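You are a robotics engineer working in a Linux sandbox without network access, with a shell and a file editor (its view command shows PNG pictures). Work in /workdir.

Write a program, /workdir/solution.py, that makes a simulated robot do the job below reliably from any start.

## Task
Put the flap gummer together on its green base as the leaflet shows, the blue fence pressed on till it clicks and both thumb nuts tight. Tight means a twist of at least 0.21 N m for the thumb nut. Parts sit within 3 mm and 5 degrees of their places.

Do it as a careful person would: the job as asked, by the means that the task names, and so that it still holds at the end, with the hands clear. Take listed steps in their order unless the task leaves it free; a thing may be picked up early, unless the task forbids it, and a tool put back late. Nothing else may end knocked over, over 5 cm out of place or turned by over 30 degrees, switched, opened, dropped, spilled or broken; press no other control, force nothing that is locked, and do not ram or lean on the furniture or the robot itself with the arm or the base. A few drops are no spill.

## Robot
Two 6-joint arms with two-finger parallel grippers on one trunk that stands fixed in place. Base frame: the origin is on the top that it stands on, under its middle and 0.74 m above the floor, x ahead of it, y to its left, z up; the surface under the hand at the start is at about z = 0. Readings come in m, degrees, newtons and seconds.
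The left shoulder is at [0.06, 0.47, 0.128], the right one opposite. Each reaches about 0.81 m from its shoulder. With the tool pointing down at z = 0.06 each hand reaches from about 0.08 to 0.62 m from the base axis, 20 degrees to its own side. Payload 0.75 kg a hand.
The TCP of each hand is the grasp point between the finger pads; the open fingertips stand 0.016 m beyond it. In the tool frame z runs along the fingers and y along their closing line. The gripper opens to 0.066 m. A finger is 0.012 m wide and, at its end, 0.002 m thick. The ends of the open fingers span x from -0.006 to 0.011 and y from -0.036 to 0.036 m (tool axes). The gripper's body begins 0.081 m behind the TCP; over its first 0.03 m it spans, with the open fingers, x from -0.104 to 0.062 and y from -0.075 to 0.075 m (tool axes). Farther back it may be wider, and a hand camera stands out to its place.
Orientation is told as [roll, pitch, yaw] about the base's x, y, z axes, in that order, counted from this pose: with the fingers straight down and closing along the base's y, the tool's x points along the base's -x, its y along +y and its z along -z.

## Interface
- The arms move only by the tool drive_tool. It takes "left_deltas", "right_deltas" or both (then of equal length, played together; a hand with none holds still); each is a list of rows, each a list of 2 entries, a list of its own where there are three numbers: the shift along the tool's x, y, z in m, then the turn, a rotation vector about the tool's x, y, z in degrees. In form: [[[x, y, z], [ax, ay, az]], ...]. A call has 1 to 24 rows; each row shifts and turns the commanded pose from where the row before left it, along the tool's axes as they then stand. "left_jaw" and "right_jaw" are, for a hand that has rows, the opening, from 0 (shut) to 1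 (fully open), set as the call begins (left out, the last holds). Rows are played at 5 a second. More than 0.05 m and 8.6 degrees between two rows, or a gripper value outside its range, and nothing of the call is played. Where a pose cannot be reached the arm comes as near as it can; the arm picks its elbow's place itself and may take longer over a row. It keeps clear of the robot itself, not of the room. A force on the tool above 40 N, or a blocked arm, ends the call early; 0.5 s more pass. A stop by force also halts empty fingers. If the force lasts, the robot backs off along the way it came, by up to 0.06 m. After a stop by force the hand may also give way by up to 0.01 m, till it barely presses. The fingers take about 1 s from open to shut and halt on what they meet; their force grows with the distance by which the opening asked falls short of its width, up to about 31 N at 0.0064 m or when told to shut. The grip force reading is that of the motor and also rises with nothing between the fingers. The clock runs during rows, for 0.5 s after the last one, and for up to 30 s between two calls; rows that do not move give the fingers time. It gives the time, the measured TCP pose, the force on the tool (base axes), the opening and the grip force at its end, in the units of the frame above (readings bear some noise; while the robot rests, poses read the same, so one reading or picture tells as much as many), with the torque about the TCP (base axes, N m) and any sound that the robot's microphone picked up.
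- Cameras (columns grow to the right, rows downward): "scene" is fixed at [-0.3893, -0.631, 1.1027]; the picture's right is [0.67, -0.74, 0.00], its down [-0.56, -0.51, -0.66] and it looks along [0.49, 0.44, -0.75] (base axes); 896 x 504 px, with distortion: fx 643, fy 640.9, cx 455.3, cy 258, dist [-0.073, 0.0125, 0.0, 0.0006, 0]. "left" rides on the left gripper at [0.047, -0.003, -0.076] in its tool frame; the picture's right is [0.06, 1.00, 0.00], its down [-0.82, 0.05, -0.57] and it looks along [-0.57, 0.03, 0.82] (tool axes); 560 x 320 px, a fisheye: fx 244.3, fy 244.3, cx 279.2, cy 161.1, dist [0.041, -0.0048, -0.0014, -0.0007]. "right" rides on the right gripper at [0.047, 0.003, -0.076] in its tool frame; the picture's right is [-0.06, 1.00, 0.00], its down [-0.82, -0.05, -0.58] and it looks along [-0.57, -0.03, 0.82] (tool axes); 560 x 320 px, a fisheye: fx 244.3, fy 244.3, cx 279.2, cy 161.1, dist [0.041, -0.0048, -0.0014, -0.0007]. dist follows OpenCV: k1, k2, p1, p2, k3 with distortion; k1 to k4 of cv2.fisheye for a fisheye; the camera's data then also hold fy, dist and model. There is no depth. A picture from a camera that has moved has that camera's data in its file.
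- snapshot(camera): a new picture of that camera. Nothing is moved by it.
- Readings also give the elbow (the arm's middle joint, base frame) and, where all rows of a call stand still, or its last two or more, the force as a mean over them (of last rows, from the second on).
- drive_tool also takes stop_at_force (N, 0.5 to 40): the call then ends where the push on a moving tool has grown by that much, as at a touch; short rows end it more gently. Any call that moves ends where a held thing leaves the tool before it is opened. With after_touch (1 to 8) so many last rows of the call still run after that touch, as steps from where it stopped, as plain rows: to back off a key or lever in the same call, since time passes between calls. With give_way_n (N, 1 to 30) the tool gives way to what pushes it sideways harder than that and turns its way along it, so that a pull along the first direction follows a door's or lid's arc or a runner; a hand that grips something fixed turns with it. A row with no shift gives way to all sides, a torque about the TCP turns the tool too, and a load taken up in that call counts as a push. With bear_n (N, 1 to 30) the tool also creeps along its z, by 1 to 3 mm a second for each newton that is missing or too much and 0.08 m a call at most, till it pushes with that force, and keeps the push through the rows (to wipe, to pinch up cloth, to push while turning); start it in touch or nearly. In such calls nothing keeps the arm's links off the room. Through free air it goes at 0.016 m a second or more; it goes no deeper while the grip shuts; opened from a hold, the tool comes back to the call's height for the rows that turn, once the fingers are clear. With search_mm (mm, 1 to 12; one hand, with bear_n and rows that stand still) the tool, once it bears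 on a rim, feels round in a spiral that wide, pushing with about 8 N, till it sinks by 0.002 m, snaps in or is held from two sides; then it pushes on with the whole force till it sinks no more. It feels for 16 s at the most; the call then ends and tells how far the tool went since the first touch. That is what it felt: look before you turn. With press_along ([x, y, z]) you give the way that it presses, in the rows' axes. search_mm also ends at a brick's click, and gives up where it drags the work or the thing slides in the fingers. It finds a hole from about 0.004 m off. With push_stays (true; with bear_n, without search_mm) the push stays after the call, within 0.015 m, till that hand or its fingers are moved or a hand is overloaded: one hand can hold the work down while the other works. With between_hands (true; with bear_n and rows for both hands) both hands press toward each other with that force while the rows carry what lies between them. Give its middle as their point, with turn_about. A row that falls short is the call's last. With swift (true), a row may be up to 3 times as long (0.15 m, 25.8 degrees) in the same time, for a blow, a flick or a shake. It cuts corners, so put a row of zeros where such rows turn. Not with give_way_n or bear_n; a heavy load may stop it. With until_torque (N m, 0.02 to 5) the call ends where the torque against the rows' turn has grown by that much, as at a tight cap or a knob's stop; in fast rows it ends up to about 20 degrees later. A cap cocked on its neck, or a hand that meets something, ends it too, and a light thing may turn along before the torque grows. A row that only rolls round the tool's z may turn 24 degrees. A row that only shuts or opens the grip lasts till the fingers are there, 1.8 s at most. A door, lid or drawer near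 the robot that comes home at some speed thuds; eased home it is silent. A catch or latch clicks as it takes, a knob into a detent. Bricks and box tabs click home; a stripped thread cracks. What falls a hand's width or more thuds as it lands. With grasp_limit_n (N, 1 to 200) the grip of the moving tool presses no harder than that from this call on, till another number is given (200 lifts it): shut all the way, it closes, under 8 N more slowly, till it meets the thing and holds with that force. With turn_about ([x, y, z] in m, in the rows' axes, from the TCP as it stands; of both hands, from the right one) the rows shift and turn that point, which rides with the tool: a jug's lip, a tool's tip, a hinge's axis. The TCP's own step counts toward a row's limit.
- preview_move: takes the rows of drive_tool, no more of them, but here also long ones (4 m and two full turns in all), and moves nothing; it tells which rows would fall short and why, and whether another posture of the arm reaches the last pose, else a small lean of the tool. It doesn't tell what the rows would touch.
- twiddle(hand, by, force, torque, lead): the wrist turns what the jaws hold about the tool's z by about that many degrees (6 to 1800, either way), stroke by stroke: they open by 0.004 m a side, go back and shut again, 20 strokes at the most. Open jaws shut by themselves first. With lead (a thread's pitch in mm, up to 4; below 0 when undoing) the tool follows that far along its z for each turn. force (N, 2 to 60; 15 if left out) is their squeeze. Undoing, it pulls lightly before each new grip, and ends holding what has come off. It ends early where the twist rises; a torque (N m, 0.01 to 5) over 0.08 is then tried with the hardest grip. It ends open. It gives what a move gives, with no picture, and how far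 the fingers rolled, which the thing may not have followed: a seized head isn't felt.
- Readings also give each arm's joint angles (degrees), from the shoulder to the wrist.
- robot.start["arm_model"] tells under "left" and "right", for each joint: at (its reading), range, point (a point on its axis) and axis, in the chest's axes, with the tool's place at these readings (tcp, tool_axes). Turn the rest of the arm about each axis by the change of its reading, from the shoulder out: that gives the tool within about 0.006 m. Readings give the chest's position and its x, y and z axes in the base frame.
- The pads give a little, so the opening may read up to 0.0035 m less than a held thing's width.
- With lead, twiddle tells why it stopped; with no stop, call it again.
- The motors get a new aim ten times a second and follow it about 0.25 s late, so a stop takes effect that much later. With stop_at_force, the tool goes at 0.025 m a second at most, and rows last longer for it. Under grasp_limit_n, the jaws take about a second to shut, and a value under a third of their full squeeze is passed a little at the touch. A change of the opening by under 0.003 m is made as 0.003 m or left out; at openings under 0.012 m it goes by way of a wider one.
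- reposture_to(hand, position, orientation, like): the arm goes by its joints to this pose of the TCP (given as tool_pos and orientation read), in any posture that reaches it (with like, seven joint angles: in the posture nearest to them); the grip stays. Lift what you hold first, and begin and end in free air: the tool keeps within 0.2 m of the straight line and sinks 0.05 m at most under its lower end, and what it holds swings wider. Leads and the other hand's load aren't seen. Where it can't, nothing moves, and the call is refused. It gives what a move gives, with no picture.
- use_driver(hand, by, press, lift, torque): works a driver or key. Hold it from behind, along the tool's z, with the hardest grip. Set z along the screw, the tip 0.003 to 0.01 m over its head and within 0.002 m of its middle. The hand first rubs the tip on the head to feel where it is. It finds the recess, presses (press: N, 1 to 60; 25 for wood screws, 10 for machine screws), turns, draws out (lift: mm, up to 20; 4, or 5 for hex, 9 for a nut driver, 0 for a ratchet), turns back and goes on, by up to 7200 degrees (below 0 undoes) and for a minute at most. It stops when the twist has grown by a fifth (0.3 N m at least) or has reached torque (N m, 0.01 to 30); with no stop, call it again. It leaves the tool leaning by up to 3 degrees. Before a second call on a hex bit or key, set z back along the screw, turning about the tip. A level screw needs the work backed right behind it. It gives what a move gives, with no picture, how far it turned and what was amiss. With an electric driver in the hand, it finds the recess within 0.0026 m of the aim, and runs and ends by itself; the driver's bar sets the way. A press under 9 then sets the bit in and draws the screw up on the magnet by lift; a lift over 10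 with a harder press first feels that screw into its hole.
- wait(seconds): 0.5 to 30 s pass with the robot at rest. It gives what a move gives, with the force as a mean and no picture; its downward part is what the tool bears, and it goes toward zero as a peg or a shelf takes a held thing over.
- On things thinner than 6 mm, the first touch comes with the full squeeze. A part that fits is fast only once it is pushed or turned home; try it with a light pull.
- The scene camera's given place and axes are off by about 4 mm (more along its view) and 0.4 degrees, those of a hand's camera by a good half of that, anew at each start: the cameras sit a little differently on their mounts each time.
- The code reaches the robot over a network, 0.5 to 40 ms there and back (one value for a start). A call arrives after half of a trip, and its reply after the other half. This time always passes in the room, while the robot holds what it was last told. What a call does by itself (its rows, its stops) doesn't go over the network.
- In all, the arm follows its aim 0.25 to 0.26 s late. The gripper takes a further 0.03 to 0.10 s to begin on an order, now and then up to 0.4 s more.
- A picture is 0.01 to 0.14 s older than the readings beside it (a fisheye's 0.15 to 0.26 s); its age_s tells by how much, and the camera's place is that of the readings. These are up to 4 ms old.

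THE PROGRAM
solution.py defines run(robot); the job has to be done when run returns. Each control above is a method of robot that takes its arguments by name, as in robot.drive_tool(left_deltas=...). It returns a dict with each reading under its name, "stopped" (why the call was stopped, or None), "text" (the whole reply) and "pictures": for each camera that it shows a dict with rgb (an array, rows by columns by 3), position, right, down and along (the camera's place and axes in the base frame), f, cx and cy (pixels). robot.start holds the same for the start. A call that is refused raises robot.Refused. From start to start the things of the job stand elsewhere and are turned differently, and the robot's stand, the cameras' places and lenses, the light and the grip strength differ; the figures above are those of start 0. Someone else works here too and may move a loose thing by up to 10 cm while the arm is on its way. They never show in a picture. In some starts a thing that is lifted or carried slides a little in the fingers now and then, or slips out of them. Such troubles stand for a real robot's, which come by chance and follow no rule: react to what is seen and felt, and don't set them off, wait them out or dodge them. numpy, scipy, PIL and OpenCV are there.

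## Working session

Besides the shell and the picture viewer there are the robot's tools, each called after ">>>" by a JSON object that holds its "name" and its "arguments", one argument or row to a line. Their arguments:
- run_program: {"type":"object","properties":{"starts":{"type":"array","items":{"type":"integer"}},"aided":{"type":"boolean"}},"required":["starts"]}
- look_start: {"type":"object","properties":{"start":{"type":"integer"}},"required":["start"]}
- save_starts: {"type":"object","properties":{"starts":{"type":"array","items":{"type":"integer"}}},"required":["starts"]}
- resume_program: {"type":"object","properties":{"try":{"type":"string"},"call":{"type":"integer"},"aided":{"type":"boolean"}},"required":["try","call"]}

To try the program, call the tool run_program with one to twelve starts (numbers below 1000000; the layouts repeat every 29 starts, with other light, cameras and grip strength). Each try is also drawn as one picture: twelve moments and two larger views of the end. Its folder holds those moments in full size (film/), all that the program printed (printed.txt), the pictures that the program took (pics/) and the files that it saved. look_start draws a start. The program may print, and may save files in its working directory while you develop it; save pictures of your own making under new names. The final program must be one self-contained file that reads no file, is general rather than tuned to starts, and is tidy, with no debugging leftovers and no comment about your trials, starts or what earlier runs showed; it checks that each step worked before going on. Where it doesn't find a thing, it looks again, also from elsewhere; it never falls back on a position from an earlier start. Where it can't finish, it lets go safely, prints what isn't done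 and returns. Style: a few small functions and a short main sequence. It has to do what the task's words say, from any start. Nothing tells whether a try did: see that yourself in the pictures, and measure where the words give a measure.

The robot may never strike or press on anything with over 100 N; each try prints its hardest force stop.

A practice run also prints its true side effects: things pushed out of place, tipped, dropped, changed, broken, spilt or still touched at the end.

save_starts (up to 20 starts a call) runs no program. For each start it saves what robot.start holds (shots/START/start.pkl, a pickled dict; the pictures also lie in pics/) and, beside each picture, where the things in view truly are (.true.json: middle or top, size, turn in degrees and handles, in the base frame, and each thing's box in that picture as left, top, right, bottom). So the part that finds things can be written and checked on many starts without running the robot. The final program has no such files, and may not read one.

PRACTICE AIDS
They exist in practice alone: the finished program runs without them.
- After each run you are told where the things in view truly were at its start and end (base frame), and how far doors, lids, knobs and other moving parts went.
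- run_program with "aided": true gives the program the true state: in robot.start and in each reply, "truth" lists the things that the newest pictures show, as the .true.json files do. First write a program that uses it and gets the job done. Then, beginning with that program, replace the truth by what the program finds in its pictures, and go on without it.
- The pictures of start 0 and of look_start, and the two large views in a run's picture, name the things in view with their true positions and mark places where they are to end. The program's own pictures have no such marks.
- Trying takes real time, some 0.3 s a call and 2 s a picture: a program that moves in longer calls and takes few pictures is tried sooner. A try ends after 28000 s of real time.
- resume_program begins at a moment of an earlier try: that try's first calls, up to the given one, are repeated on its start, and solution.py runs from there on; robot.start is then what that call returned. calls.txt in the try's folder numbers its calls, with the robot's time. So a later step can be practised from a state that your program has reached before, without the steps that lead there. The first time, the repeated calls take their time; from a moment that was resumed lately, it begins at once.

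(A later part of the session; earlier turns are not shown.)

```bash
cd /workdir && cat src/d_arm.py src/e_room.py
```

```text
# ---------------------------------------------------------------- arms

STILL = [[0, 0, 0], [0, 0, 0]]
LIMITS = {'left': np.array([[-75.7, -40, 20, -85, 15, -168], [64.7, 79, 160, 85, 123, 168]]) * DEG,
          'right': np.array([[-64.7, -40, 20, -85, 15, -168], [75.7, 79, 160, 85, 123, 168]]) * DEG}
LEVERS = np.array([0.45, 0.45, 0.3, 0.2, 0.2, 0.14])


def hand_balls():
    """Balls that fill the shut hand, with some room to spare round its body: x, y, z, radius and the finger's side."""
    balls = [(x, y, -84, 19, 0) for x in (-7, 7) for y in np.linspace(-63, 63, 8)]
    balls += [(x, y, -101, 18, 0) for x in (-68, -83, -98) for y in (-11, 11)]
    balls += [(52, 0, -82, 15, 0), (40, 0, -98, 22, 0), (-5, 0, -114, 42, 0), (-85, 0, -122, 36, 0)]
    balls += [(0, 0, z, 42, 0) for z in (-150, -185, -220)]
    for z in (14.5, 11, 6, 0, -8, -18, -30, -43, -58):
        t = min((16 - z) / 61, 1.1)
        r = max(0.4 + 11 * t, 1.2)
        balls += [(x, s * (4 * t + r), z, r, s) for x in np.linspace(r - 4 - 16 * t, 10 + 16 * t - r, 3) for s in BOTH]
    return np.array(balls) * [MM, MM, MM, MM, 1]


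HAND = hand_balls()


def about(axis, angles):
    """Rotation matrices about the y (1) or z (2) axis."""
    R = np.zeros(np.shape(angles) + (3, 3))
    i, j = (axis + 1) % 3, (axis + 2) % 3
    R[..., axis, axis] = 1
    R[..., i, i] = R[..., j, j] = np.cos(angles)
    R[..., j, i] = np.sin(angles)
    R[..., i, j] = -R[..., j, i]
    return R


class Linkage:
    """An arm's geometry. Its six angles: swivel, upper arm from upright, elbow, forearm roll, wrist, hand roll."""

    def __init__(self, start, side):
        model = start['arm_model'][side]
        chain = np.array([model['point'][1], model['point'][3], model['point'][5], model['tcp']])
        self.shoulder = chain[0] + start['chest position']
        self.upper, self.fore, self.hand = norm(np.diff(chain, axis=0), axis=1)

    def joints(self, q):
        """Elbow, wrist and the forearm's axes."""
        swivel = about(2, q[..., 0])
        forearm = swivel @ about(1, q[..., 1] + q[..., 2])
        elbow = self.shoulder + self.upper * (swivel @ about(1, q[..., 1]))[..., 2]
        return elbow, elbow + self.fore * forearm[..., 2], forearm

    def forward(self, q):
        _, wrist, forearm = self.joints(q)
        T = np.tile(np.eye(4), q.shape[:-1] + (1, 1))
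        T[..., :3, :3] = forearm @ about(2, q[..., 3]) @ about(1, q[..., 4]) @ about(2, q[..., 5])
        T[..., :3, 3] = wrist + self.hand * T[..., :3, 2]
        return T

    def inverse(self, T):
        """Angles for tool poses; out of reach, the elbow comes out straight."""
        x, y, z = np.moveaxis(T[..., :3, 3] - self.hand * T[..., :3, 2] - self.shoulder, -1, 0)
        a, b = self.upper, self.fore
        elbow = np.arccos(np.clip((x * x + y * y + z * z - a * a - b * b) / (2 * a * b), -1, 1))
        upper = np.arctan2(np.hypot(x, y), z) - np.arctan2(b * np.sin(elbow), a + b * np.cos(elbow))
        swivel = np.arctan2(y, x)
        M = (about(2, swivel) @ about(1, upper + elbow)).swapaxes(-1, -2) @ T[..., :3, :3]
        return np.stack([swivel, upper, elbow, np.arctan2(M[..., 1, 2], M[..., 0, 2]),
                         np.arccos(np.clip(M[..., 2, 2], -1, 1)), np.arctan2(M[..., 2, 1], -M[..., 2, 0])], -1)

    def clearance(self, q, width, things, load=np.zeros((0, 3)), most=0.04):
        """The least gap to some things in each posture, for the arm and the points of a load in its hand."""
        tool, (elbow, wrist, _) = self.forward(q), self.joints(q)
        hand = np.vstack([HAND, np.pad(load, ((0, 0), (0, 2)))])
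        local = hand[:, :3] + np.multiply.outer(width, np.outer(hand[:, 4], [0, 0.5, 0]))
        corner = self.shoulder + (about(2, q[:, 0]) @ about(1, q[:, 1] - 0.2))[..., 2] * 0.3
        links = [corner, *(elbow + (wrist - elbow) * t for t in np.linspace(0, 0.85, 6))]
        balls = np.concatenate([local @ tool[:, :3, :3].swapaxes(1, 2) + tool[:, None, :3, 3], np.stack(links, 1)], 1)
        return clearance(balls, np.r_[hand[:, 3], [0.055] * len(links)], things, most)


def camera_pose(picture):
    u, _, v = np.linalg.svd(np.array([picture['right'], picture['down'], picture['along']]).T)
    T = pose(picture['position'])
    T[:3, :3] = u @ v
    return T


class Arm(Linkage):
    """One arm. The motors' angles are in read; q and tool are what they truly stand for."""

    def __init__(self, robot, side):
        super().__init__(robot.start, side)
        self.robot, self.side = robot, side
        self.offsets, self.sightings, self.postures, self.setbacks = np.zeros(7), [], [], []
        self.take(robot.start)
        self.command, self.adrift, self.learned = self.read, True, np.zeros((2, 6))
        self.part = self.held = self.grip = self.span = None
        self.sounds, self.haven = [], self.q
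        picture = robot.start['pictures'][side]
        self.mount = inv(self.tool) @ camera_pose(picture)
        view = View(picture, self.mount)
        fingers = fit_pose(view, [(finger_shape(self.width), np.eye(4))], spread(3, 0.12))
        self.mount = inv(fingers.pose) @ self.mount
        self.window = View(picture, self.mount, [(finger_shape(self.width), np.eye(4))])
        self.openness = np.minimum(cv2.distanceTransform(np.pad(self.window.clear, 1).astype(np.uint8), cv2.DIST_L2, 3) / 25, 1)

    def take(self, reply):
        turn = Rotation.from_euler('xyz', reply[self.side + '_orientation'], degrees=True).as_rotvec()
        self.read = self.inverse(pose(reply[self.side + '_tool_pos'], turn) @ DOWN)
        self.push, self.twist = reply[self.side + '_contact_force'][2], reply[self.side + '_wrist_torque'][2]
        self.width, self.reply = reply[self.side + '_width'], reply

    def error(self, q, offsets=None):
        """How far the joints are from their readings: a constant part, and a sag that grows with the reach."""
        offsets = self.offsets if offsets is None else offsets
        error = q * 0 + offsets[:6]
        error[..., 1] += offsets[6] * (np.sin(q[..., 1]) - 0.4)
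        return error

    @property
    def q(self):
        return self.read + self.error(self.read)

    @property
    def tool(self):
        return self.forward(self.q)

    def room(self, q):
        """How far each joint is from the end of its range."""
        read, (low, high) = q - self.error(q), LIMITS[self.side]
        return np.minimum(read - low, high - read)

    def allows(self, q):
        return self.room(q).min(-1) > 0

    def setback(self, what):
        """A trouble for which the present posture may be to blame, so that others are preferred from now on."""
        self.setbacks.append(self.q)
        return Trouble(what)

    def call(self, control, **arguments):
        """Use one of the robot's controls; gives why it stopped short, if it did."""
        try:
            self.take(getattr(self.robot, control)(**arguments))
        except self.robot.Refused as refusal:
            raise Trouble(f'{control} was refused: {refusal}')
        self.sounds.append(self.reply.get('heard') or '')
        return self.reply['stopped'] or next((text for name, text in self.reply.items() if 'out of reach' in name), None)

    def drive(self, rows, **options):
        why = self.call('drive_tool', **{self.side + '_deltas': rows}, **options)
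        if why or 'bear_n' in options:
            self.reset()
        return why

    def reset(self):
        """Set the motors' aim anew to where the arm stands: a stop or a search leaves it at some unknown place."""
        down = np.clip((self.inverse(raised(self.tool, -2 * MM)) - self.q) / (0.05 * DEG), -1, 1)
        self.command, self.adrift = self.read + self.lead(self.q, down * np.clip(0.3 + self.push / 10, 0, 1)), True
        aim = self.forward(self.command)
        turn = Rotation.from_matrix((aim @ DOWN)[:3, :3]).as_euler('xyz', degrees=True)
        with suppress(Trouble):
            self.adrift = bool(self.call('reposture_to', hand=self.side, position=aim[:3, 3].tolist(),
                                         orientation=turn.tolist(), like=self.reply[self.side + '_joint angles']))

    def heard(self, sound):
        return any(sound in text for text in self.sounds)

    def rows(self, aims):
        """Rows for drive_tool that lead the motors by the joints through some angles."""
        path = [self.command]
        for aim in aims:
            line = self.forward(np.linspace(path[-1], aim, 21))
            d = vector(inv(line[:-1]) @ line[1:]) * 20
            count = max(norm(d[:, :3], axis=1).max() / 0.042, norm(d[:, 3:], axis=1).max() / (8.2 * DEG))
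            path += list(np.linspace(path[-1], aim, int(count) + 2)[1:])
        poses = self.forward(np.array(path))
        return [[d[:3].tolist(), (d[3:] / DEG).tolist()] for d in (vector(inv(a) @ b) for a, b in zip(poses, poses[1:]))]

    def play(self, aims=(), hold=0, jaw=None, **options):
        """Aim the motors at these angles in turn, then stand for some rows."""
        rows = self.rows(aims) + [STILL] * hold
        if jaw is not None:
            options[self.side + '_jaw'] = float(min(jaw / 0.066, 1))
        for first in range(0, len(rows), 24):
            if why := self.drive(rows[first:first + 24], **options):
                raise (Trouble if 'held thing' in why else self.setback)(f'the {self.side} arm stopped: {why}')
        self.command = aims[-1] if len(aims) else self.command
        if abs(self.command - self.read).max() > 6 * DEG:
            self.reset()
            raise self.setback(f'the {self.side} arm did not get where it was sent')

    def lead(self, q, way):
        """How far a motor's aim has to be ahead of its joint: against the load, and against friction on its way."""
        upper, fore = np.sin(q[..., 1, None]), np.sin(q[..., 1, None] + q[..., 2, None])
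        load = [0, 0.49, 0.12, 0, 0, 0] - upper * [0, 0.95, 0, 0, 0, 0] - fore * [0, 1.08, 0.77, 0, 0, 0]
        friction = [0.24, 0.4, 0.48, 0.12, 0.17, 0.28] + abs(upper) * [0, 0.53, 0, 0, 0, 0]
        return load * DEG + self.learned[0] + way * np.maximum(friction * DEG + self.learned[1], 0)

    def steer(self, postures, learn=False, **options):
        """Take the joints through some postures; in free air, learn from how short of the last one they end."""
        q = np.vstack([self.q, *postures])
        way = np.clip(np.diff(q, axis=0) * len(postures) / (0.05 * DEG), -1, 1)
        self.play(q[1:] - self.error(q[1:]) + self.lead(q[1:], way), **options)
        short = np.clip(q[-1] - self.q, -0.4 * DEG, 0.4 * DEG)
        if learn and not self.adrift:
            self.learned = np.clip(self.learned + 0.15 * np.array([short, short * way[-1]]), -0.5 * DEG, 0.5 * DEG)

    def glide(self, T, pace=8 * MM, learn=True, **options):
        """Go gently and straight to a pose."""
        d = vector(inv(self.tool) @ T)
        count = int(max(norm(d[:3]), norm(d[3:]) * 0.15) / pace) + 1
        q = self.inverse(np.array([self.tool @ step(d * k) for k in np.linspace(0, 1, count + 1)]))
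        if (self.room(q[-1]) < np.array([-0.6, -2, -7, -20, -2, -6]) * DEG).any() or abs(np.diff(q, axis=0)).max() > 1:
            raise self.setback(f'the {self.side} arm does not reach')
        self.steer(q[1:], learn, **options)

    def trim(self, goal, held, tolerance):
        """Turn the wrist's joints, which move finest, till a dip would bring a held frame to a goal."""
        for _ in range(5):
            q, change = self.q, np.zeros(6)
            for _ in range(2):
                frames = self.forward(q + change + np.eye(7, 6, -1) * 1e-4) @ held
                misses = vector(inv(goal) @ frames)[:, [0, 1, 2, 5]] * [1, 1, 1, 0.06]
                slopes = (misses[1:] - misses[0]).T / 1e-4 * [0, 1, 0, 1, 1, 1]
                change -= np.linalg.solve(slopes.T @ slopes + np.eye(6) * 1e-4, slopes.T @ misses[0])
            change[1] = 0
            say('      trim', (change / DEG).round(2), (slopes @ change / MM).round(1))  # dev
            if norm((slopes @ change)[[0, 1, 3]]) < tolerance:
                break
            self.steer([q + np.clip(change, -2 * DEG, 2 * DEG)], learn=True, hold=1)

    def dip(self, depth, learn=False):
        """Lower the hand by the upper arm alone, which adds no error to the side."""
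        turn = depth / norm(self.tool[:2, 3] - self.shoulder[:2]) * np.eye(6)[1]
        self.steer(np.linspace(self.q, self.q + turn, int(abs(depth) / (4 * MM)) + 2)[1:], learn)

    def roll(self, angle, pace, **options):
        """Roll the hand to an angle, pace degrees a row; gives why it stopped short, if it did."""
        turn = (angle - self.command[5]) / DEG
        count = int(abs(turn) / pace) + 1
        self.command = np.r_[self.command[:5], angle]
        return self.drive([[[0, 0, 0], [0, 0, turn / count]]] * count + [STILL], **options)

    def bear(self, force, rows, **options):
        """Press straight down, going as far as that takes it."""
        below = self.inverse(raised(self.tool, -0.02))
        way = unit(apply(inv(self.forward(self.read)), self.forward(below - self.error(below))[:3, 3]))
        self.drive([STILL] * rows, bear_n=force, press_along=way.tolist(), **options)
        say('      bear', force, options, brief(self.reply, self.side), 'ADRIFT' * self.adrift)  # dev

    def look(self):
        picture = self.robot.snapshot(camera=self.side)['pictures'][self.side]
        return View(picture, self.tool @ self.mount, [(finger_shape(self.width), self.tool)])

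    def note(self, view, fit):
        """Keep a sighting of the base, in place of any from much the same posture."""
        slopes = vector(inv(fit.pose) @ self.forward(self.q + np.eye(6) * 1e-4) @ inv(self.tool) @ fit.pose).T / 1e-4
        noise = inv(fit.information + np.eye(6) * 100) + slopes @ slopes.T * (0.2 * DEG) ** 2 + np.eye(6) * 1e-7
        self.sightings = [s for s in self.sightings if abs(s[0] - self.read).max() > 0.1]
        self.sightings.append((self.read, inv(self.tool) @ fit.pose, inv(np.linalg.cholesky(noise))))

    def misses(self, offsets, base):
        """How badly offsets and a pose of the base explain the sightings, in standard deviations."""
        prior = offsets / np.array([1.5, 1.5, 1.5, 2.5, 2.5, 2.5, 1]) / DEG
        if not self.sightings:
            return prior
        read, seen, weight = map(np.array, zip(*self.sightings))
        misses = np.einsum('nij,nj->ni', weight, vector(inv(self.forward(read + self.error(read, offsets)) @ seen) @ base))
        return np.r_[prior, (misses / (1 + (misses ** 2).sum(1, keepdims=True) / 30) ** 0.25).ravel()]


def calibrate(arms, base):
    """Fit both arms' joint offsets and the base's place to all sightings of the base; gives that place."""
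    def misses(x):
        return np.concatenate([arm.misses(own, flat(x[0], x[1], 0, x[2])) for arm, own in zip(arms, x[3:].reshape(2, -1))])

    x = least_squares(misses, np.r_[base[:2, 3], heading(base), arms[0].offsets, arms[1].offsets], x_scale=0.01, max_nfev=10).x
    arms[0].offsets, arms[1].offsets = x[3:].reshape(2, -1)
    return flat(x[0], x[1], 0, x[2])


# ---------------------------------------------------------------- the room

STAND = Shape(box(0, 100, -212, 212, 0, 305, 'white'))


def upright(height, T, pad):
    return Thing(Shape(slab(1, 1, 0, height, 'black')), T, pad)


def level_at(height):
    return Thing(Shape(slab(4000, 4000, -1000, 0, 'table')), flat(z=height))


class Room:
    """A chart of where the table is bare, and the walls, leaflets and parts of the robot that stand on it."""

    CELL = 5 * MM

    def __init__(self, arms):
        self.cells = np.stack(np.meshgrid(np.arange(-0.15, 0.95, self.CELL), np.arange(-0.9, 1.0, self.CELL), 0), -1)[:, :, 0]
        self.sum, self.weight = np.zeros((2, *self.cells.shape[:2]))
        self.known = self.sum > 0
        self.robot = [upright(20, flat(), 0.054), upright(70, flat(), 0.042), upright(500, flat(z=0.095) @ tilted(lean=-19), 0.03)]
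        self.robot += [upright(26, flat(*arm.shoulder[:2]), 0.12) for arm in arms]
        self.span = abs(arms[0].shoulder[1]) + 0.105

    def chart(self, view):
        pixels = view.project(self.cells).astype(np.float32)
        distance = norm(self.cells - view.pose[:3, 3], axis=-1)
        weight = cv2.remap(view.clear, pixels, None, cv2.INTER_NEAREST) * (distance < view.range + 0.1) / distance ** 8
        self.sum += weight * cv2.remap(likeness(cv2.GaussianBlur(view.image, (0, 0), 1), 'table'), pixels, None, cv2.INTER_LINEAR)
        self.weight += weight
        self.bare = cv2.morphologyEx((self.sum > 0.62 * self.weight).astype(np.uint8), cv2.MORPH_OPEN, np.ones((2, 2))) > 0
        self.erase([])
        x, y, _ = self.cells[self.free > 0.02].T
        self.corner = np.array([max(x.max(), 0.6), max(y.max(), self.span - 0.02)]) + 0.02
        walls = Shape(box(0, 1000, -3000, 1000, -1000, 2000, 'table'), box(-3000, 1000, 0, 1000, -1000, 2000, 'table'))
        self.leaflets = self.find_leaflets()
        self.things = [*self.robot, Thing(walls, flat(*self.corner)), *self.leaflets]

    def erase(self, things):
        """Take things that are known by themselves off the chart, with their shadows."""
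        self.known |= clearance(self.cells[:, :, None] + 0.01 * UP, 0, things) < 0.02
        self.free = cv2.distanceTransform((self.bare | self.known).astype(np.uint8), cv2.DIST_L2, 5) * self.CELL

    def find_leaflets(self):
        """Leaflets lean back toward the wall from a long straight edge with bare table before it and at its ends."""
        layer = cv2.GaussianBlur(np.where(self.weight > 0, self.bare - 0.5, 0), (0, 0), 1.5)
        probes = [(layer, x, y, weight / 27) for y in np.linspace(-0.19, 0.19, 9)
                  for x, weight in ((-0.01, 1), (0.01, -1), (0.06, -0.5), (0.12, -0.5))]
        probes += [(layer, 0.015, s * y, weight / 9) for s in BOTH for y, weight in ((0.222, 1), (0.198, -1))]
        best, turn = match_probes(probes, np.arange(-10, 10.1) * DEG, self.CELL)
        best *= abs(self.corner[0] - 0.22 - self.cells[..., 0]) < 0.11
        peaks = (best >= cv2.dilate(best, np.ones((81, 41)))) & (best > 0.4)
        return [Thing(STAND, flat(*at, yaw) @ tilted(lean=26)) for at, yaw in zip(self.cells[peaks], turn[peaks])]

    def room_at(self, points):
        """How far these points are from anything but bare table."""
        j, i, _ = np.moveaxis(((points - self.cells[0, 0]) / self.CELL).round().astype(int), -1, 0)
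        return self.free[np.clip(i, 0, self.free.shape[0] - 1), np.clip(j, 0, self.free.shape[1] - 1)]
```

```bash
cd /workdir && cat src/f_bench.py src/g_plan.py
```

```text
# ---------------------------------------------------------------- the bench

class Part(Thing):
    def __init__(self, kind, T):
        super().__init__(kind.shape, T)
        self.kind, self.seat = kind, None

    @property
    def middle(self):
        return self.pose[:3, 3]


class Bench:
    """The arms, and all that is known of what lies around them."""

    def __init__(self, robot):
        self.robot, self.random = robot, np.random.default_rng(0)
        self.arms = [Arm(robot, side) for side in ('left', 'right')]
        self.room, self.base, self.parts, self.headroom, self.busy = Room(self.arms), None, [], 0.16, None
        self.lost = {}
        picture = robot.start['pictures']['scene']
        self.scene = View(picture, camera_pose(picture))
        self.room.chart(self.scene)

    def loose(self, kind=None):
        return [part for part in self.parts if not part.seat and kind in (None, part.kind.upright)]

    def filled(self, seat):
        return any(part.seat is seat for part in self.parts)

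    def forget(self, part):
        self.parts.remove(part)
        self.lost[part.kind.upright] = part.middle * [1, 1, 0]

    def built(self, base=None, but=None):
        """The base and what sits on it, as shapes and poses; not the pan once it lies in the roller's shade."""
        base, seats = self.base if base is None else base, [seat for seat in LEAFLET if self.filled(seat) and seat is not but]
        shaded = any(seat.kind is GUMMER for seat in seats)
        return [(BASE.shape, base), *((seat.kind.shape, base @ seat.pose) for seat in seats[shaded:])]

    def boards(self):
        """The tops of the boards that are in place."""
        return [self.base @ raised(seat.pose, seat.kind.face[2]) for seat in LEAFLET if seat.kind in (FEED, DELIVERY) and self.filled(seat)]

    def lying(self, but=None):
        held = [arm.part for arm in self.arms]
        return [part for part in self.loose() if part is not but and part not in held]

    def bodies(self, near, but=None):
        """Shapes and poses that may hide what lies at a point."""
        bodies = self.built() + [(part.shape, part.pose) for part in self.lying(but)]
        return [(shape, T) for shape, T in bodies if norm(T[:2, 3] - near[:2]) < 0.13 + norm(shape.high[:2])]

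    def obstacles(self, but=None, floor=-4 * MM):
        built = [] if self.base is None else [Thing(*body) for body in self.built()]
        return [level_at(floor), *self.room.things, *built, *self.lying(but)]

    def route(self, arm, goal, width):
        """Postures that lead to a goal by a short way that keeps well clear of everything."""
        things, load = self.obstacles(floor=self.headroom), apply(arm.held, arm.part.shape.dots) if arm.part else np.zeros((0, 3))
        ways = arm.forward(arm.q + self.random.uniform(-0.6, 1.6, (150, 1)).clip(0, 1) * (goal - arm.q))
        ways[:, :2, 3] += (arm.shoulder[:2] - ways[:, :2, 3]) * self.random.uniform(-0.1, 0.3, (150, 1))
        ways[:, 2, 3] += self.random.uniform(0.02, 0.18, 150)
        nodes = arm.inverse(ways)
        nodes = nodes[arm.allows(nodes)]
        nodes = np.vstack([arm.q, goal, nodes[arm.clearance(nodes, width, things, load) > 0.025][:30]])
        length = norm((nodes[:, None] - nodes) * LEVERS, axis=-1) + 1e-3
        cost, gaps = length + 0.05, {}
        while True:
            before, path = dijkstra(cost, indices=1, return_predecessors=True)[1], [0]
            while path[-1] != 1:
                path.append(before[path[-1]])
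            legs = list(zip(path, path[1:]))
            if all(leg in gaps for leg in legs):
                break
            for i, j in set(legs) - set(gaps):
                gap = arm.clearance(np.linspace(nodes[i], nodes[j], int(length[i, j] / 0.015) + 3), width, things, load)
                gaps[i, j] = gaps[j, i] = gap
                cost[i, j] = cost[j, i] = cost[i, j] + length[i, j] * 20 * np.mean((np.maximum(0.03 - gap, 0) / 0.02) ** 3)
        gap = np.concatenate([gaps[leg] for leg in legs])
        if gap.min() < min(0, gap[0] - 5 * MM):
            raise Trouble(f'no clear way for the {arm.side} arm')
        return nodes[path[1:]]

    def travel(self, arm, goal, jaw=None):
        """Take an arm to a posture, with the other one out of the way."""
        self.park(self.arms[arm is self.arms[0]])
        self.swing(arm, goal, jaw)

    def swing(self, arm, goal, jaw=None):
        arm.reset()
        arm.steer(self.route(arm, goal, max(arm.width, jaw or 0)), jaw=jaw, hold=1)
        arm.haven = goal

    def park(self, arm):
        if abs(arm.tool[1, 3]) < 0.37 or arm.tool[2, 3] < 0.2:
            goal = arm.inverse(flat(0.33, 0.87 * arm.shoulder[1], 0.25) @ DOWN)
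            self.swing(arm, np.r_[goal[:5], np.clip(arm.q[5], -1, 1)])

    def outlooks(self, arm):
        """Postures high over the table with the hand pointing down."""
        swivels = np.sign(arm.shoulder[1]) * np.arange(-73, 18, 15) * DEG
        tools = [flat(*arm.shoulder[:2], 0.23, swivel) @ flat(reach, yaw=roll * DEG) @ DOWN
                 for swivel in swivels for reach in (0.26, 0.34, 0.42) for roll in range(-160, 161, 40)]
        q = arm.inverse(np.array(tools))
        q = q[arm.allows(q)]
        return q[arm.clearance(q, 0.066, self.obstacles()) > 0.03]

    def look_over(self, points, wanted, arms=None):
        """Look from a new posture that shows much of some points. Gives the arm, its view and how well each shows."""
        choices = []
        for arm in arms or self.arms:
            q = self.outlooks(arm)
            local = (points - arm.forward(q)[:, None, :3, 3]) @ arm.forward(q)[:, :3, :3]
            pixels = arm.window.project(local).astype(np.float32)
            shown = cv2.remap(arm.openness, pixels, None, cv2.INTER_NEAREST)
            shown *= np.minimum(0.37 / norm(local - arm.mount[:3, 3], axis=-1), 1) ** 5
            gain = shown @ wanted / (1 + 0.5 * norm((q - arm.q) * LEVERS, axis=1))
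            for earlier in arm.postures:
                gain *= 1 - 0.8 * np.exp(-(norm((q - earlier) * LEVERS, axis=1) / 0.15) ** 2)
            best = gain.argmax()
            choices.append((gain[best] * (1.0 if arm is self.busy else 0.7), arm, q[best], shown[best]))
        _, arm, q, shown = max(choices, key=lambda choice: choice[0])
        self.busy, arm.postures = arm, [*arm.postures[-15:], q]
        self.travel(arm, q, jaw=0.066)
        return arm, arm.look(), shown

    def patch(self, middle, reach):
        """Points on the table within reach of a point and of an arm."""
        cells = self.room.cells[::7, ::7].reshape(-1, 3)
        reached = np.any([norm(cells[:, :2] - arm.shoulder[:2], axis=1) < 0.66 for arm in self.arms], axis=0)
        cells = cells[reached & (norm(cells[:, :2] - middle[:2], axis=1) < reach) & (cells[:, 0] > -0.05)]
        return cells[clearance(cells[:, None], 0, self.room.things) > 0]


# ---------------------------------------------------------------- finding things

def fit_base(bench, view, T, doubt, around=()):
    """Fit the base near the pose T, with those parts on it that have no play."""
    bodies, around = [(BASE.shape, T)], list(around)
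    for part in bench.parts:
        if part.seat:
            (around if part.kind in (PAN, GUMMER, RUBBER, NUT) else bodies).append((part.shape, T @ part.seat.pose))
    fit = fit_pose(view, bodies, doubt, around, coarse=False)
    for _ in range(2):
        if fit.share < 0.72:
            again = fit_pose(view, [(shape, fit.pose @ inv(T) @ at) for shape, at in bodies], doubt, around)
            fit = max(fit, again, key=lambda fit: fit.share)
    return fit


def find_base(bench):
    """Find the base, and from several views of it learn how far each arm's joints are from their readings."""
    guesses = spot(bench.scene, BASE, np.array([0.3, 0, 0]), 0.4)
    aim = guesses[0][1] if guesses else None
    for arm in bench.arms:
        for _ in range(12):
            points = bench.patch(np.array([0.3, 0.0]), 0.3) if aim is None else apply(aim, BASE.shape.dots[::10])
            _, view, _ = bench.look_over(points, np.ones(len(points)), [arm])
            for _, T in spot(view, BASE, points.mean(0) * [1, 1, 0], 0.3, 1):
                fit = fit_base(bench, view, T, spread(9, 2.5))
                fit = fit_pose(view, [(BASE.shape, fit.pose)], spread(4, 1), coarse=False)
                if fit.share > 0.6 and fit.count > 150:
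                    arm.note(view, fit)
                    aim = bench.base = calibrate(bench.arms, fit.pose)
            if len(arm.sightings) >= 4:
                break
        else:
            raise Trouble(f'the {arm.side} hand does not see the green base')


def level(kind, T):
    """The pose T without the tilt that a part at rest cannot have."""
    return flat(*T[:3, 3], heading(T)) @ pose(turn=(0, -np.arcsin(T[2, 0]) * kind.rolls, 0))


def recognise(bench, view, kind, T, but=None):
    """Fit a part that was spotted at T, no lower than the table; the fit's quality is 0 unless it is convincing."""
    around = bench.bodies(T[:3, 3], but)
    if kind.rolls:
        fit = fit_either_way(view, kind, T, around, 4, 14, 7)
        fit = fit_part(view, kind, level(kind, fit.pose), around, 2, 6, 4)
    else:
        fit = fit_either_way(view, kind, T, around, 4 + 4 * (kind is REST), 3, 0.7)
    eye, middle = view.pose[:3, 3], fit.pose[:3, 3]
    fit.pose = pose((eye - middle) * max(kind.rise - middle[2], 0) / (eye[2] - middle[2])) @ fit.pose
    fit.quality = fit.share * fit.colour ** 0.5 * min(fit.count / 60, 1) ** 0.5 * (fit.share > 0.62 and fit.colour > 0.25)
    return fit


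def claimed(bench, kind, T):
    """Whether a known part of the same colour lies at this place."""
    known = [Thing(part.shape, bench.base @ part.seat.pose) if part.seat else part
             for part in bench.parts if part.kind.colour == kind.colour]
    return clearance(T[None, None, :3, 3] + UP * (kind.face[2] / 2 - kind.rise), 0, known)[0] < 6 * MM


def missing(bench, kind):
    return kind.count - sum(part.kind.upright is kind for part in bench.parts)


def candidates(bench, views, kind, middle, reach):
    """Parts of a kind that seem to lie within reach of a point, each with how clearly it shows."""
    rollers, tried = [(part.shape, part.pose) for part in bench.lying() if part.kind.rolls], []
    spots = [(score, view, T) for view in views for score, T in spot(view, kind, middle, reach, covers=rollers)]
    for score, view, T in sorted(spots, key=lambda found: -found[0]):
        fresh = sum(norm(T[:2, 3] - at) < 0.02 for at in tried) < 3 and not claimed(bench, kind, T)
        if fresh and len(tried) < 6 + 4 * missing(bench, kind.upright):
            tried.append(T[:2, 3])
            fit = recognise(bench, view, kind, T)
            if fit.quality * score > 0.2:
                yield fit.quality, score, Part(kind, level(kind, fit.pose))


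def admit(bench, ranked):
    """Add the best of some parts to the known ones, as far as any are missing."""
    for _, part in sorted(ranked, key=lambda found: -found[0]):
        if missing(bench, part.kind.upright) and not claimed(bench, part.kind, part.pose):
            bench.parts.append(part)


def survey(bench):
    """Look over all the table around the base, chart it and find the parts."""
    views, middle = [], bench.base[:3, 3]
    points = bench.patch(middle, 0.58)
    unseen = np.ones(len(points))
    while unseen.mean() > 0.05 and len(views) < 24:
        _, view, shown = bench.look_over(points, unseen)
        unseen *= 1 - 0.9 * shown
        views.append(view)
        bench.room.chart(view)
        unseen *= clearance(points[:, None], 0, bench.room.things) > 0
    for kind in KINDS:
        admit(bench, [(quality * score, part) for quality, score, part in candidates(bench, views, kind, middle, 0.6)])
    bench.room.erase([Thing(BASE.shape, bench.base), *bench.parts])
    bench.headroom = 0.035


def search(bench, kind, near):
    """Look for a missing part in ever wider circles round a point: any way up, on the table, the base or its boards."""
    count = missing(bench, kind)
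    shelves = [(apply(bench.base, UP * BASE.face[2]), 0.11), *((top[:3, 3], 0.07) for top in bench.boards())]
    for reach in (0.13, 0.3, 0.6):
        points = bench.patch(near, reach)
        unseen = np.ones(len(points))
        for _ in range(3 + int(40 * reach ** 2)):
            _, view, shown = bench.look_over(points, unseen)
            unseen *= 1 - 0.7 * shown
            admit(bench, [(quality * score ** 0.3, part) for area in [(near, reach + 0.05), *shelves] for lying in kind.attitudes
                          for quality, score, part in candidates(bench, [view], lying, *area)])
            if missing(bench, kind) < count:
                return


# ---------------------------------------------------------------- planning

LIFT = 0.06


def ease(arm, tools, rise, opening, things):
    """How easily the arm holds each of some poses and goes straight up from it: 0 at best, -inf if it cannot."""
    heights = np.linspace(0, rise, int(rise / 0.035) + 2)
    q = arm.inverse(np.stack([raised(tools, height) for height in heights], -3))
    room = arm.room(q).min(-2) / DEG
    able = (room.min(-1) > 0) & (np.ptp(q[..., 5], axis=-1) < 1)
    q, opening = q[able], np.broadcast_to(opening, able.shape)[able].repeat(len(heights))
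    gap = arm.clearance(q.reshape(-1, 6), opening, things, most=5 * MM).reshape(len(q), len(heights)).min(1)
    strain = (np.maximum([2.5, 0, 25, 0, 4, 18] - room[able], 0) / [1.2, 1, 12, 1, 3, 15]).sum(1)
    failed = sum(norm((q - posture) * LEVERS, axis=-1).min(1) < 0.05 for posture in arm.setbacks)
    score = np.full(able.shape, -np.inf)
    score[able] = np.where(gap > 0, -(3.5 - gap / MM * 0.7) ** 2 - strain ** 2 - 10 * failed, -np.inf)
    return score


def opening(width):
    return np.minimum(width + 18 * MM, 66 * MM)


def picking(arm, kind, poses, things, grips=slice(None), turns=slice(None)):
    """Ease of picking a part up from each pose, with each turn of its symmetry and each grip."""
    poses = poses + np.maximum(kind.rise - poses[:, 2:3, 3:], 0) * (flat(z=1) - np.eye(4))
    tools = poses[:, None, None] @ kind.turns[turns, None] @ kind.grips[grips]
    return ease(arm, tools, LIFT, opening(kind.widths[grips]), things) + kind.turn_merit[turns, None]


def putting(arm, kind, poses, rise, things, grips=slice(None)):
    """Ease of putting a part down at each pose with each grip."""
    return ease(arm, poses[:, None] @ kind.grips[grips], rise, kind.widths[grips] + 8 * MM, things)


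class Move:
    """Which arm carries a part, by which turn and grip, and to where: a seat, or else a pose on the table.

    With rake, the tool's pose behind the part, the part is not gripped but pushed there.
    """

    def __init__(self, score, arm=None, part=None, turn=0, grip=0, goal=None, seat=None, rake=None):
        self.score, self.arm, self.part, self.turn, self.grip = score, arm, part, turn, grip
        self.goal, self.seat, self.rake = goal, seat, rake


def best_of(moves):
    return max([Move(-np.inf), *moves], key=lambda move: move.score)


def scatter(bench, kind, points):
    """Poses of a part that stands at each point, turned at random, and its dots."""
    poses = np.array([flat(*at, bench.random.uniform(-np.pi, np.pi)) for at in points + UP * kind.rise])
    return poses, kind.shape.dots @ poses[:, :3, :3].swapaxes(1, 2) + poses[:, None, :3, 3]


def free_spots(bench, kind, things, aside):
    """Poses at which a part can lie, and how good each is: on bare table or, for a moment, on a board of the gummer."""
    cells = bench.patch(bench.base[:3, 3], 0.5)
    cells = cells[bench.room.room_at(cells) > 0.02]
    odds = 0.15 + np.exp(-(cells[:, 1] / 0.12) ** 2)
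    at = bench.random.choice(cells, 1500, p=odds / odds.sum()) + bench.random.uniform(-0.018, 0.018, (1500, 3)) * [1, 1, 0]
    poses, dots = scatter(bench, kind, at)
    gap = np.minimum(bench.room.room_at(dots).min(1), clearance(dots, 0, things[1:]) - 5 * MM)
    spots, scores = [poses[gap > 0.01]], [-((0.03 - gap[gap > 0.01].clip(max=0.03)) / 0.012) ** 2]
    for top in [] if aside else bench.boards():
        poses, dots = scatter(bench, kind, apply(top, bench.random.uniform(-1, 1, (150, 3)) * [0.03, 0.004, 0]))
        fits = (abs(apply(inv(top), dots)[..., 1]).max(1) < 0.022) & (clearance(dots + 5 * MM * UP, 0, things) > 4 * MM)
        spots, scores = [*spots, poses[fits]], [*scores, np.full(fits.sum(), -3)]
    return np.concatenate(spots), np.concatenate(scores)


def to_come(bench, kind):
    """What will stand on the base by the time the last part of a kind is needed."""
    last = max(index for index, seat in enumerate(LEAFLET) if seat.kind is kind.upright)
    return [Thing(BASE.shape, bench.base), *(Thing(seat.kind.shape, bench.base @ seat.pose) for seat in LEAFLET[:last])]


def relay(bench, part, things, spots, onward, choices=12):
    """The best move of a part to one of some poses on the table, given how good each of them is."""
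    kind, best, moves = part.kind, np.argsort(-onward)[:250], []
    for arm in bench.arms:
        picks = picking(arm, kind, part.pose[None], things)[0] + kind.merit
        grips = np.argsort(-picks.max(0))[:choices]
        totals = putting(arm, kind, spots[best], LIFT, things, grips) + picks.max(0)[grips] + onward[best, None]
        at, grip = np.unravel_index(totals.argmax(), totals.shape)
        moves.append(Move(totals.max(), arm, part, picks[:, grips[grip]].argmax(), grips[grip], spots[best[at]]))
    return best_of(moves)


def set_right(bench, part, things):
    """The best move that lets a tipped part fall right side up or nearer to that, or else takes it to another place."""
    spots, scores = free_spots(bench, part.kind.upright, things, True)
    righted = spots @ bench.random.choice(part.kind.rightings, len(spots))
    return best_of([relay(bench, part, things, righted, scores - 2, 36), relay(bench, part, things, spots, scores - 22)])


def plan(bench, part, seat, things, direct=True):
    """The best next move of a part toward its seat: straight there, or by way of a free spot on the table."""
    kind, moves, last = part.kind, [], {}
    if kind is not seat.kind:
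        return set_right(bench, part, things)
    seats = bench.base @ seat.pose @ (kind.turns if kind is NUT else kind.turns[:1])
    for arm in bench.arms:
        first = picking(arm, kind, part.pose[None], things, kind.seating)[0] + kind.merit[kind.seating]
        last[arm] = putting(arm, kind, seats, seat.hover, things, kind.seating) - 15 * (arm.side == seat.shun)
        totals = first[:, None] + last[arm]
        turn, at, grip = np.unravel_index(totals.argmax(), totals.shape)
        moves += direct * [Move(totals.max(), arm, part, turn, kind.seating[grip], seats[at], seat)]
        last[arm] = last[arm].max(0) + kind.merit[kind.seating]
    if best_of(moves).score > max(scores.max() for scores in last.values()) - 5:
        return best_of(moves)
    spots, onward = free_spots(bench, kind, things, not direct)
    fixed = [thing for thing in things if not isinstance(thing, Part)] + ([] if direct else to_come(bench, kind))
    ahead = [np.full(len(spots), -60)]
    for arm, scores in last.items():
        grips = np.argsort(-scores)[:8 if kind is not NUT else 1]
        again = picking(arm, kind, spots, fixed, kind.seating[grips], slice(kind.symmetry))
        ahead.append((again.max(1) + scores[grips]).max(1))
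    onward = onward + np.max(ahead, axis=0) - 3 - 2 * norm(spots[:, :2, 3] - bench.base[:2, 3], axis=1)
    return best_of([*moves, relay(bench, part, things, spots, onward)])


def handiness(bench, kind, T, things):
    """How easily a part at T can be picked up, by the best grip of either hand."""
    return max((picking(arm, kind, T[None], things) + kind.merit).max() for arm in bench.arms)


def raking(bench, part):
    """The moves that rake a part over the table with the fingertips, the ways that it neither tips nor rolls."""
    kind, things, width = part.kind, bench.obstacles(part), 0.7 * part.kind.face[1]
    size = np.ptp(kind.shape.boxes[0], axis=0)
    gaps, leans, yaws = np.array([(gap, lean, yaw) for gap in (11, 19, 30) for lean in LEANS for yaw in (0, 180)]).T
    for side in [side for side in range(4) if size[side % 2] > 1.4 * size[2]]:
        frame = flat(*part.middle[:2], part.middle[2] - kind.rise, heading(part.pose) + side * np.pi / 2)
        tools = frame @ np.array([grip_pose(x, 2, 0, 0, lean, yaw) for x, lean, yaw in zip(-size[side % 2] / 2 / MM - gaps, leans, yaws)])
        for way in (0.06, 0.1):
            shift = pose(frame[:3, 0] * way)
            swept = apply(part.pose, kind.shape.dots) + np.linspace(0.2, 1, 5)[:, None, None] * shift[:3, 3]
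            if clearance(swept, 0, things[1:]).min() > 0 and bench.room.room_at(swept).min() > 0:
                onward = handiness(bench, kind, shift @ part.pose, things) - 12 - 30 * way - gaps / 10 - (leans / 30) ** 2
                for arm in bench.arms:
                    scores = onward + ease(arm, tools, LIFT, width, [*things, part]) + ease(arm, shift @ tools, LIFT, width, things)
                    yield Move(scores.max(), arm, part, goal=shift @ part.pose, rake=tools[scores.argmax()])


def hemmed_in(bench, part):
    """Whether a part would be much harder to take once the parts before it are built up."""
    things = bench.obstacles(part)
    return handiness(bench, part.kind, part.pose, things + to_come(bench, part.kind)) < handiness(bench, part.kind, part.pose, things) - 6


def lying_on(bench, thing):
    """The loose parts that lie on a thing, or reach well over it."""
    length, width, _ = (thing.shape.high - thing.shape.low) / MM
    middle = (thing.shape.high + thing.shape.low) / 2 * [1, 1, 0]
    above = Thing(Shape(slab(length, width, -100, 200, 'white')), thing.pose @ pose(middle))
    return [part for part in bench.lying(thing) if part.kind is not REST and part.middle[2] > thing.pose[2, 3] + 5 * MM
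            and clearance(apply(part.pose, part.shape.dots * [1, 0.3, 1])[None], 0, [above])[0] < -2 * MM]


def set_aside(bench, part):
    """The best move that takes a part out of the way, or else what lies on it."""
    part = [*lying_on(bench, part), part][0]
    return plan(bench, part, next(seat for seat in LEAFLET if seat.kind is part.kind.upright), bench.obstacles(part), direct=False)


def next_move(bench, seat):
    """What to carry next so as to fill a seat: a part for it, or one that is in the way."""
    on_base = lying_on(bench, Thing(BASE.shape, bench.base))
    parts = [part for part in on_base if part.kind.upright is seat.kind] or bench.loose(seat.kind)
    if not parts:
        raise Trouble(f'no {seat.kind.name} is to be seen')
    best = best_of(plan(bench, part, seat, bench.obstacles(part)) for part in parts)
    part = best.part or parts[0]
    near = [other for other in bench.loose() if other.kind is not REST and norm(other.middle - bench.base[:3, 3]) < 0.28]
    hemmed = [other for other in near if seat is LEAFLET[0] and hemmed_in(bench, other)]
    for other in on_base + hemmed + lying_on(bench, part):
        move = set_aside(bench, other)
        if move.part and (other is not part or part.kind is PAN):
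            return move
    if best.score < -20:
        for other in sorted(bench.lying(part), key=lambda other: norm(other.middle - part.middle))[:3]:
            things = [thing for thing in bench.obstacles(part) if thing is not other]
            if other.kind is not REST and plan(bench, part, seat, things).score > best.score + 10:
                move = set_aside(bench, other)
                if move.part:
                    return move
    return best if best.score > -25 else best_of([best, *raking(bench, part)])
```

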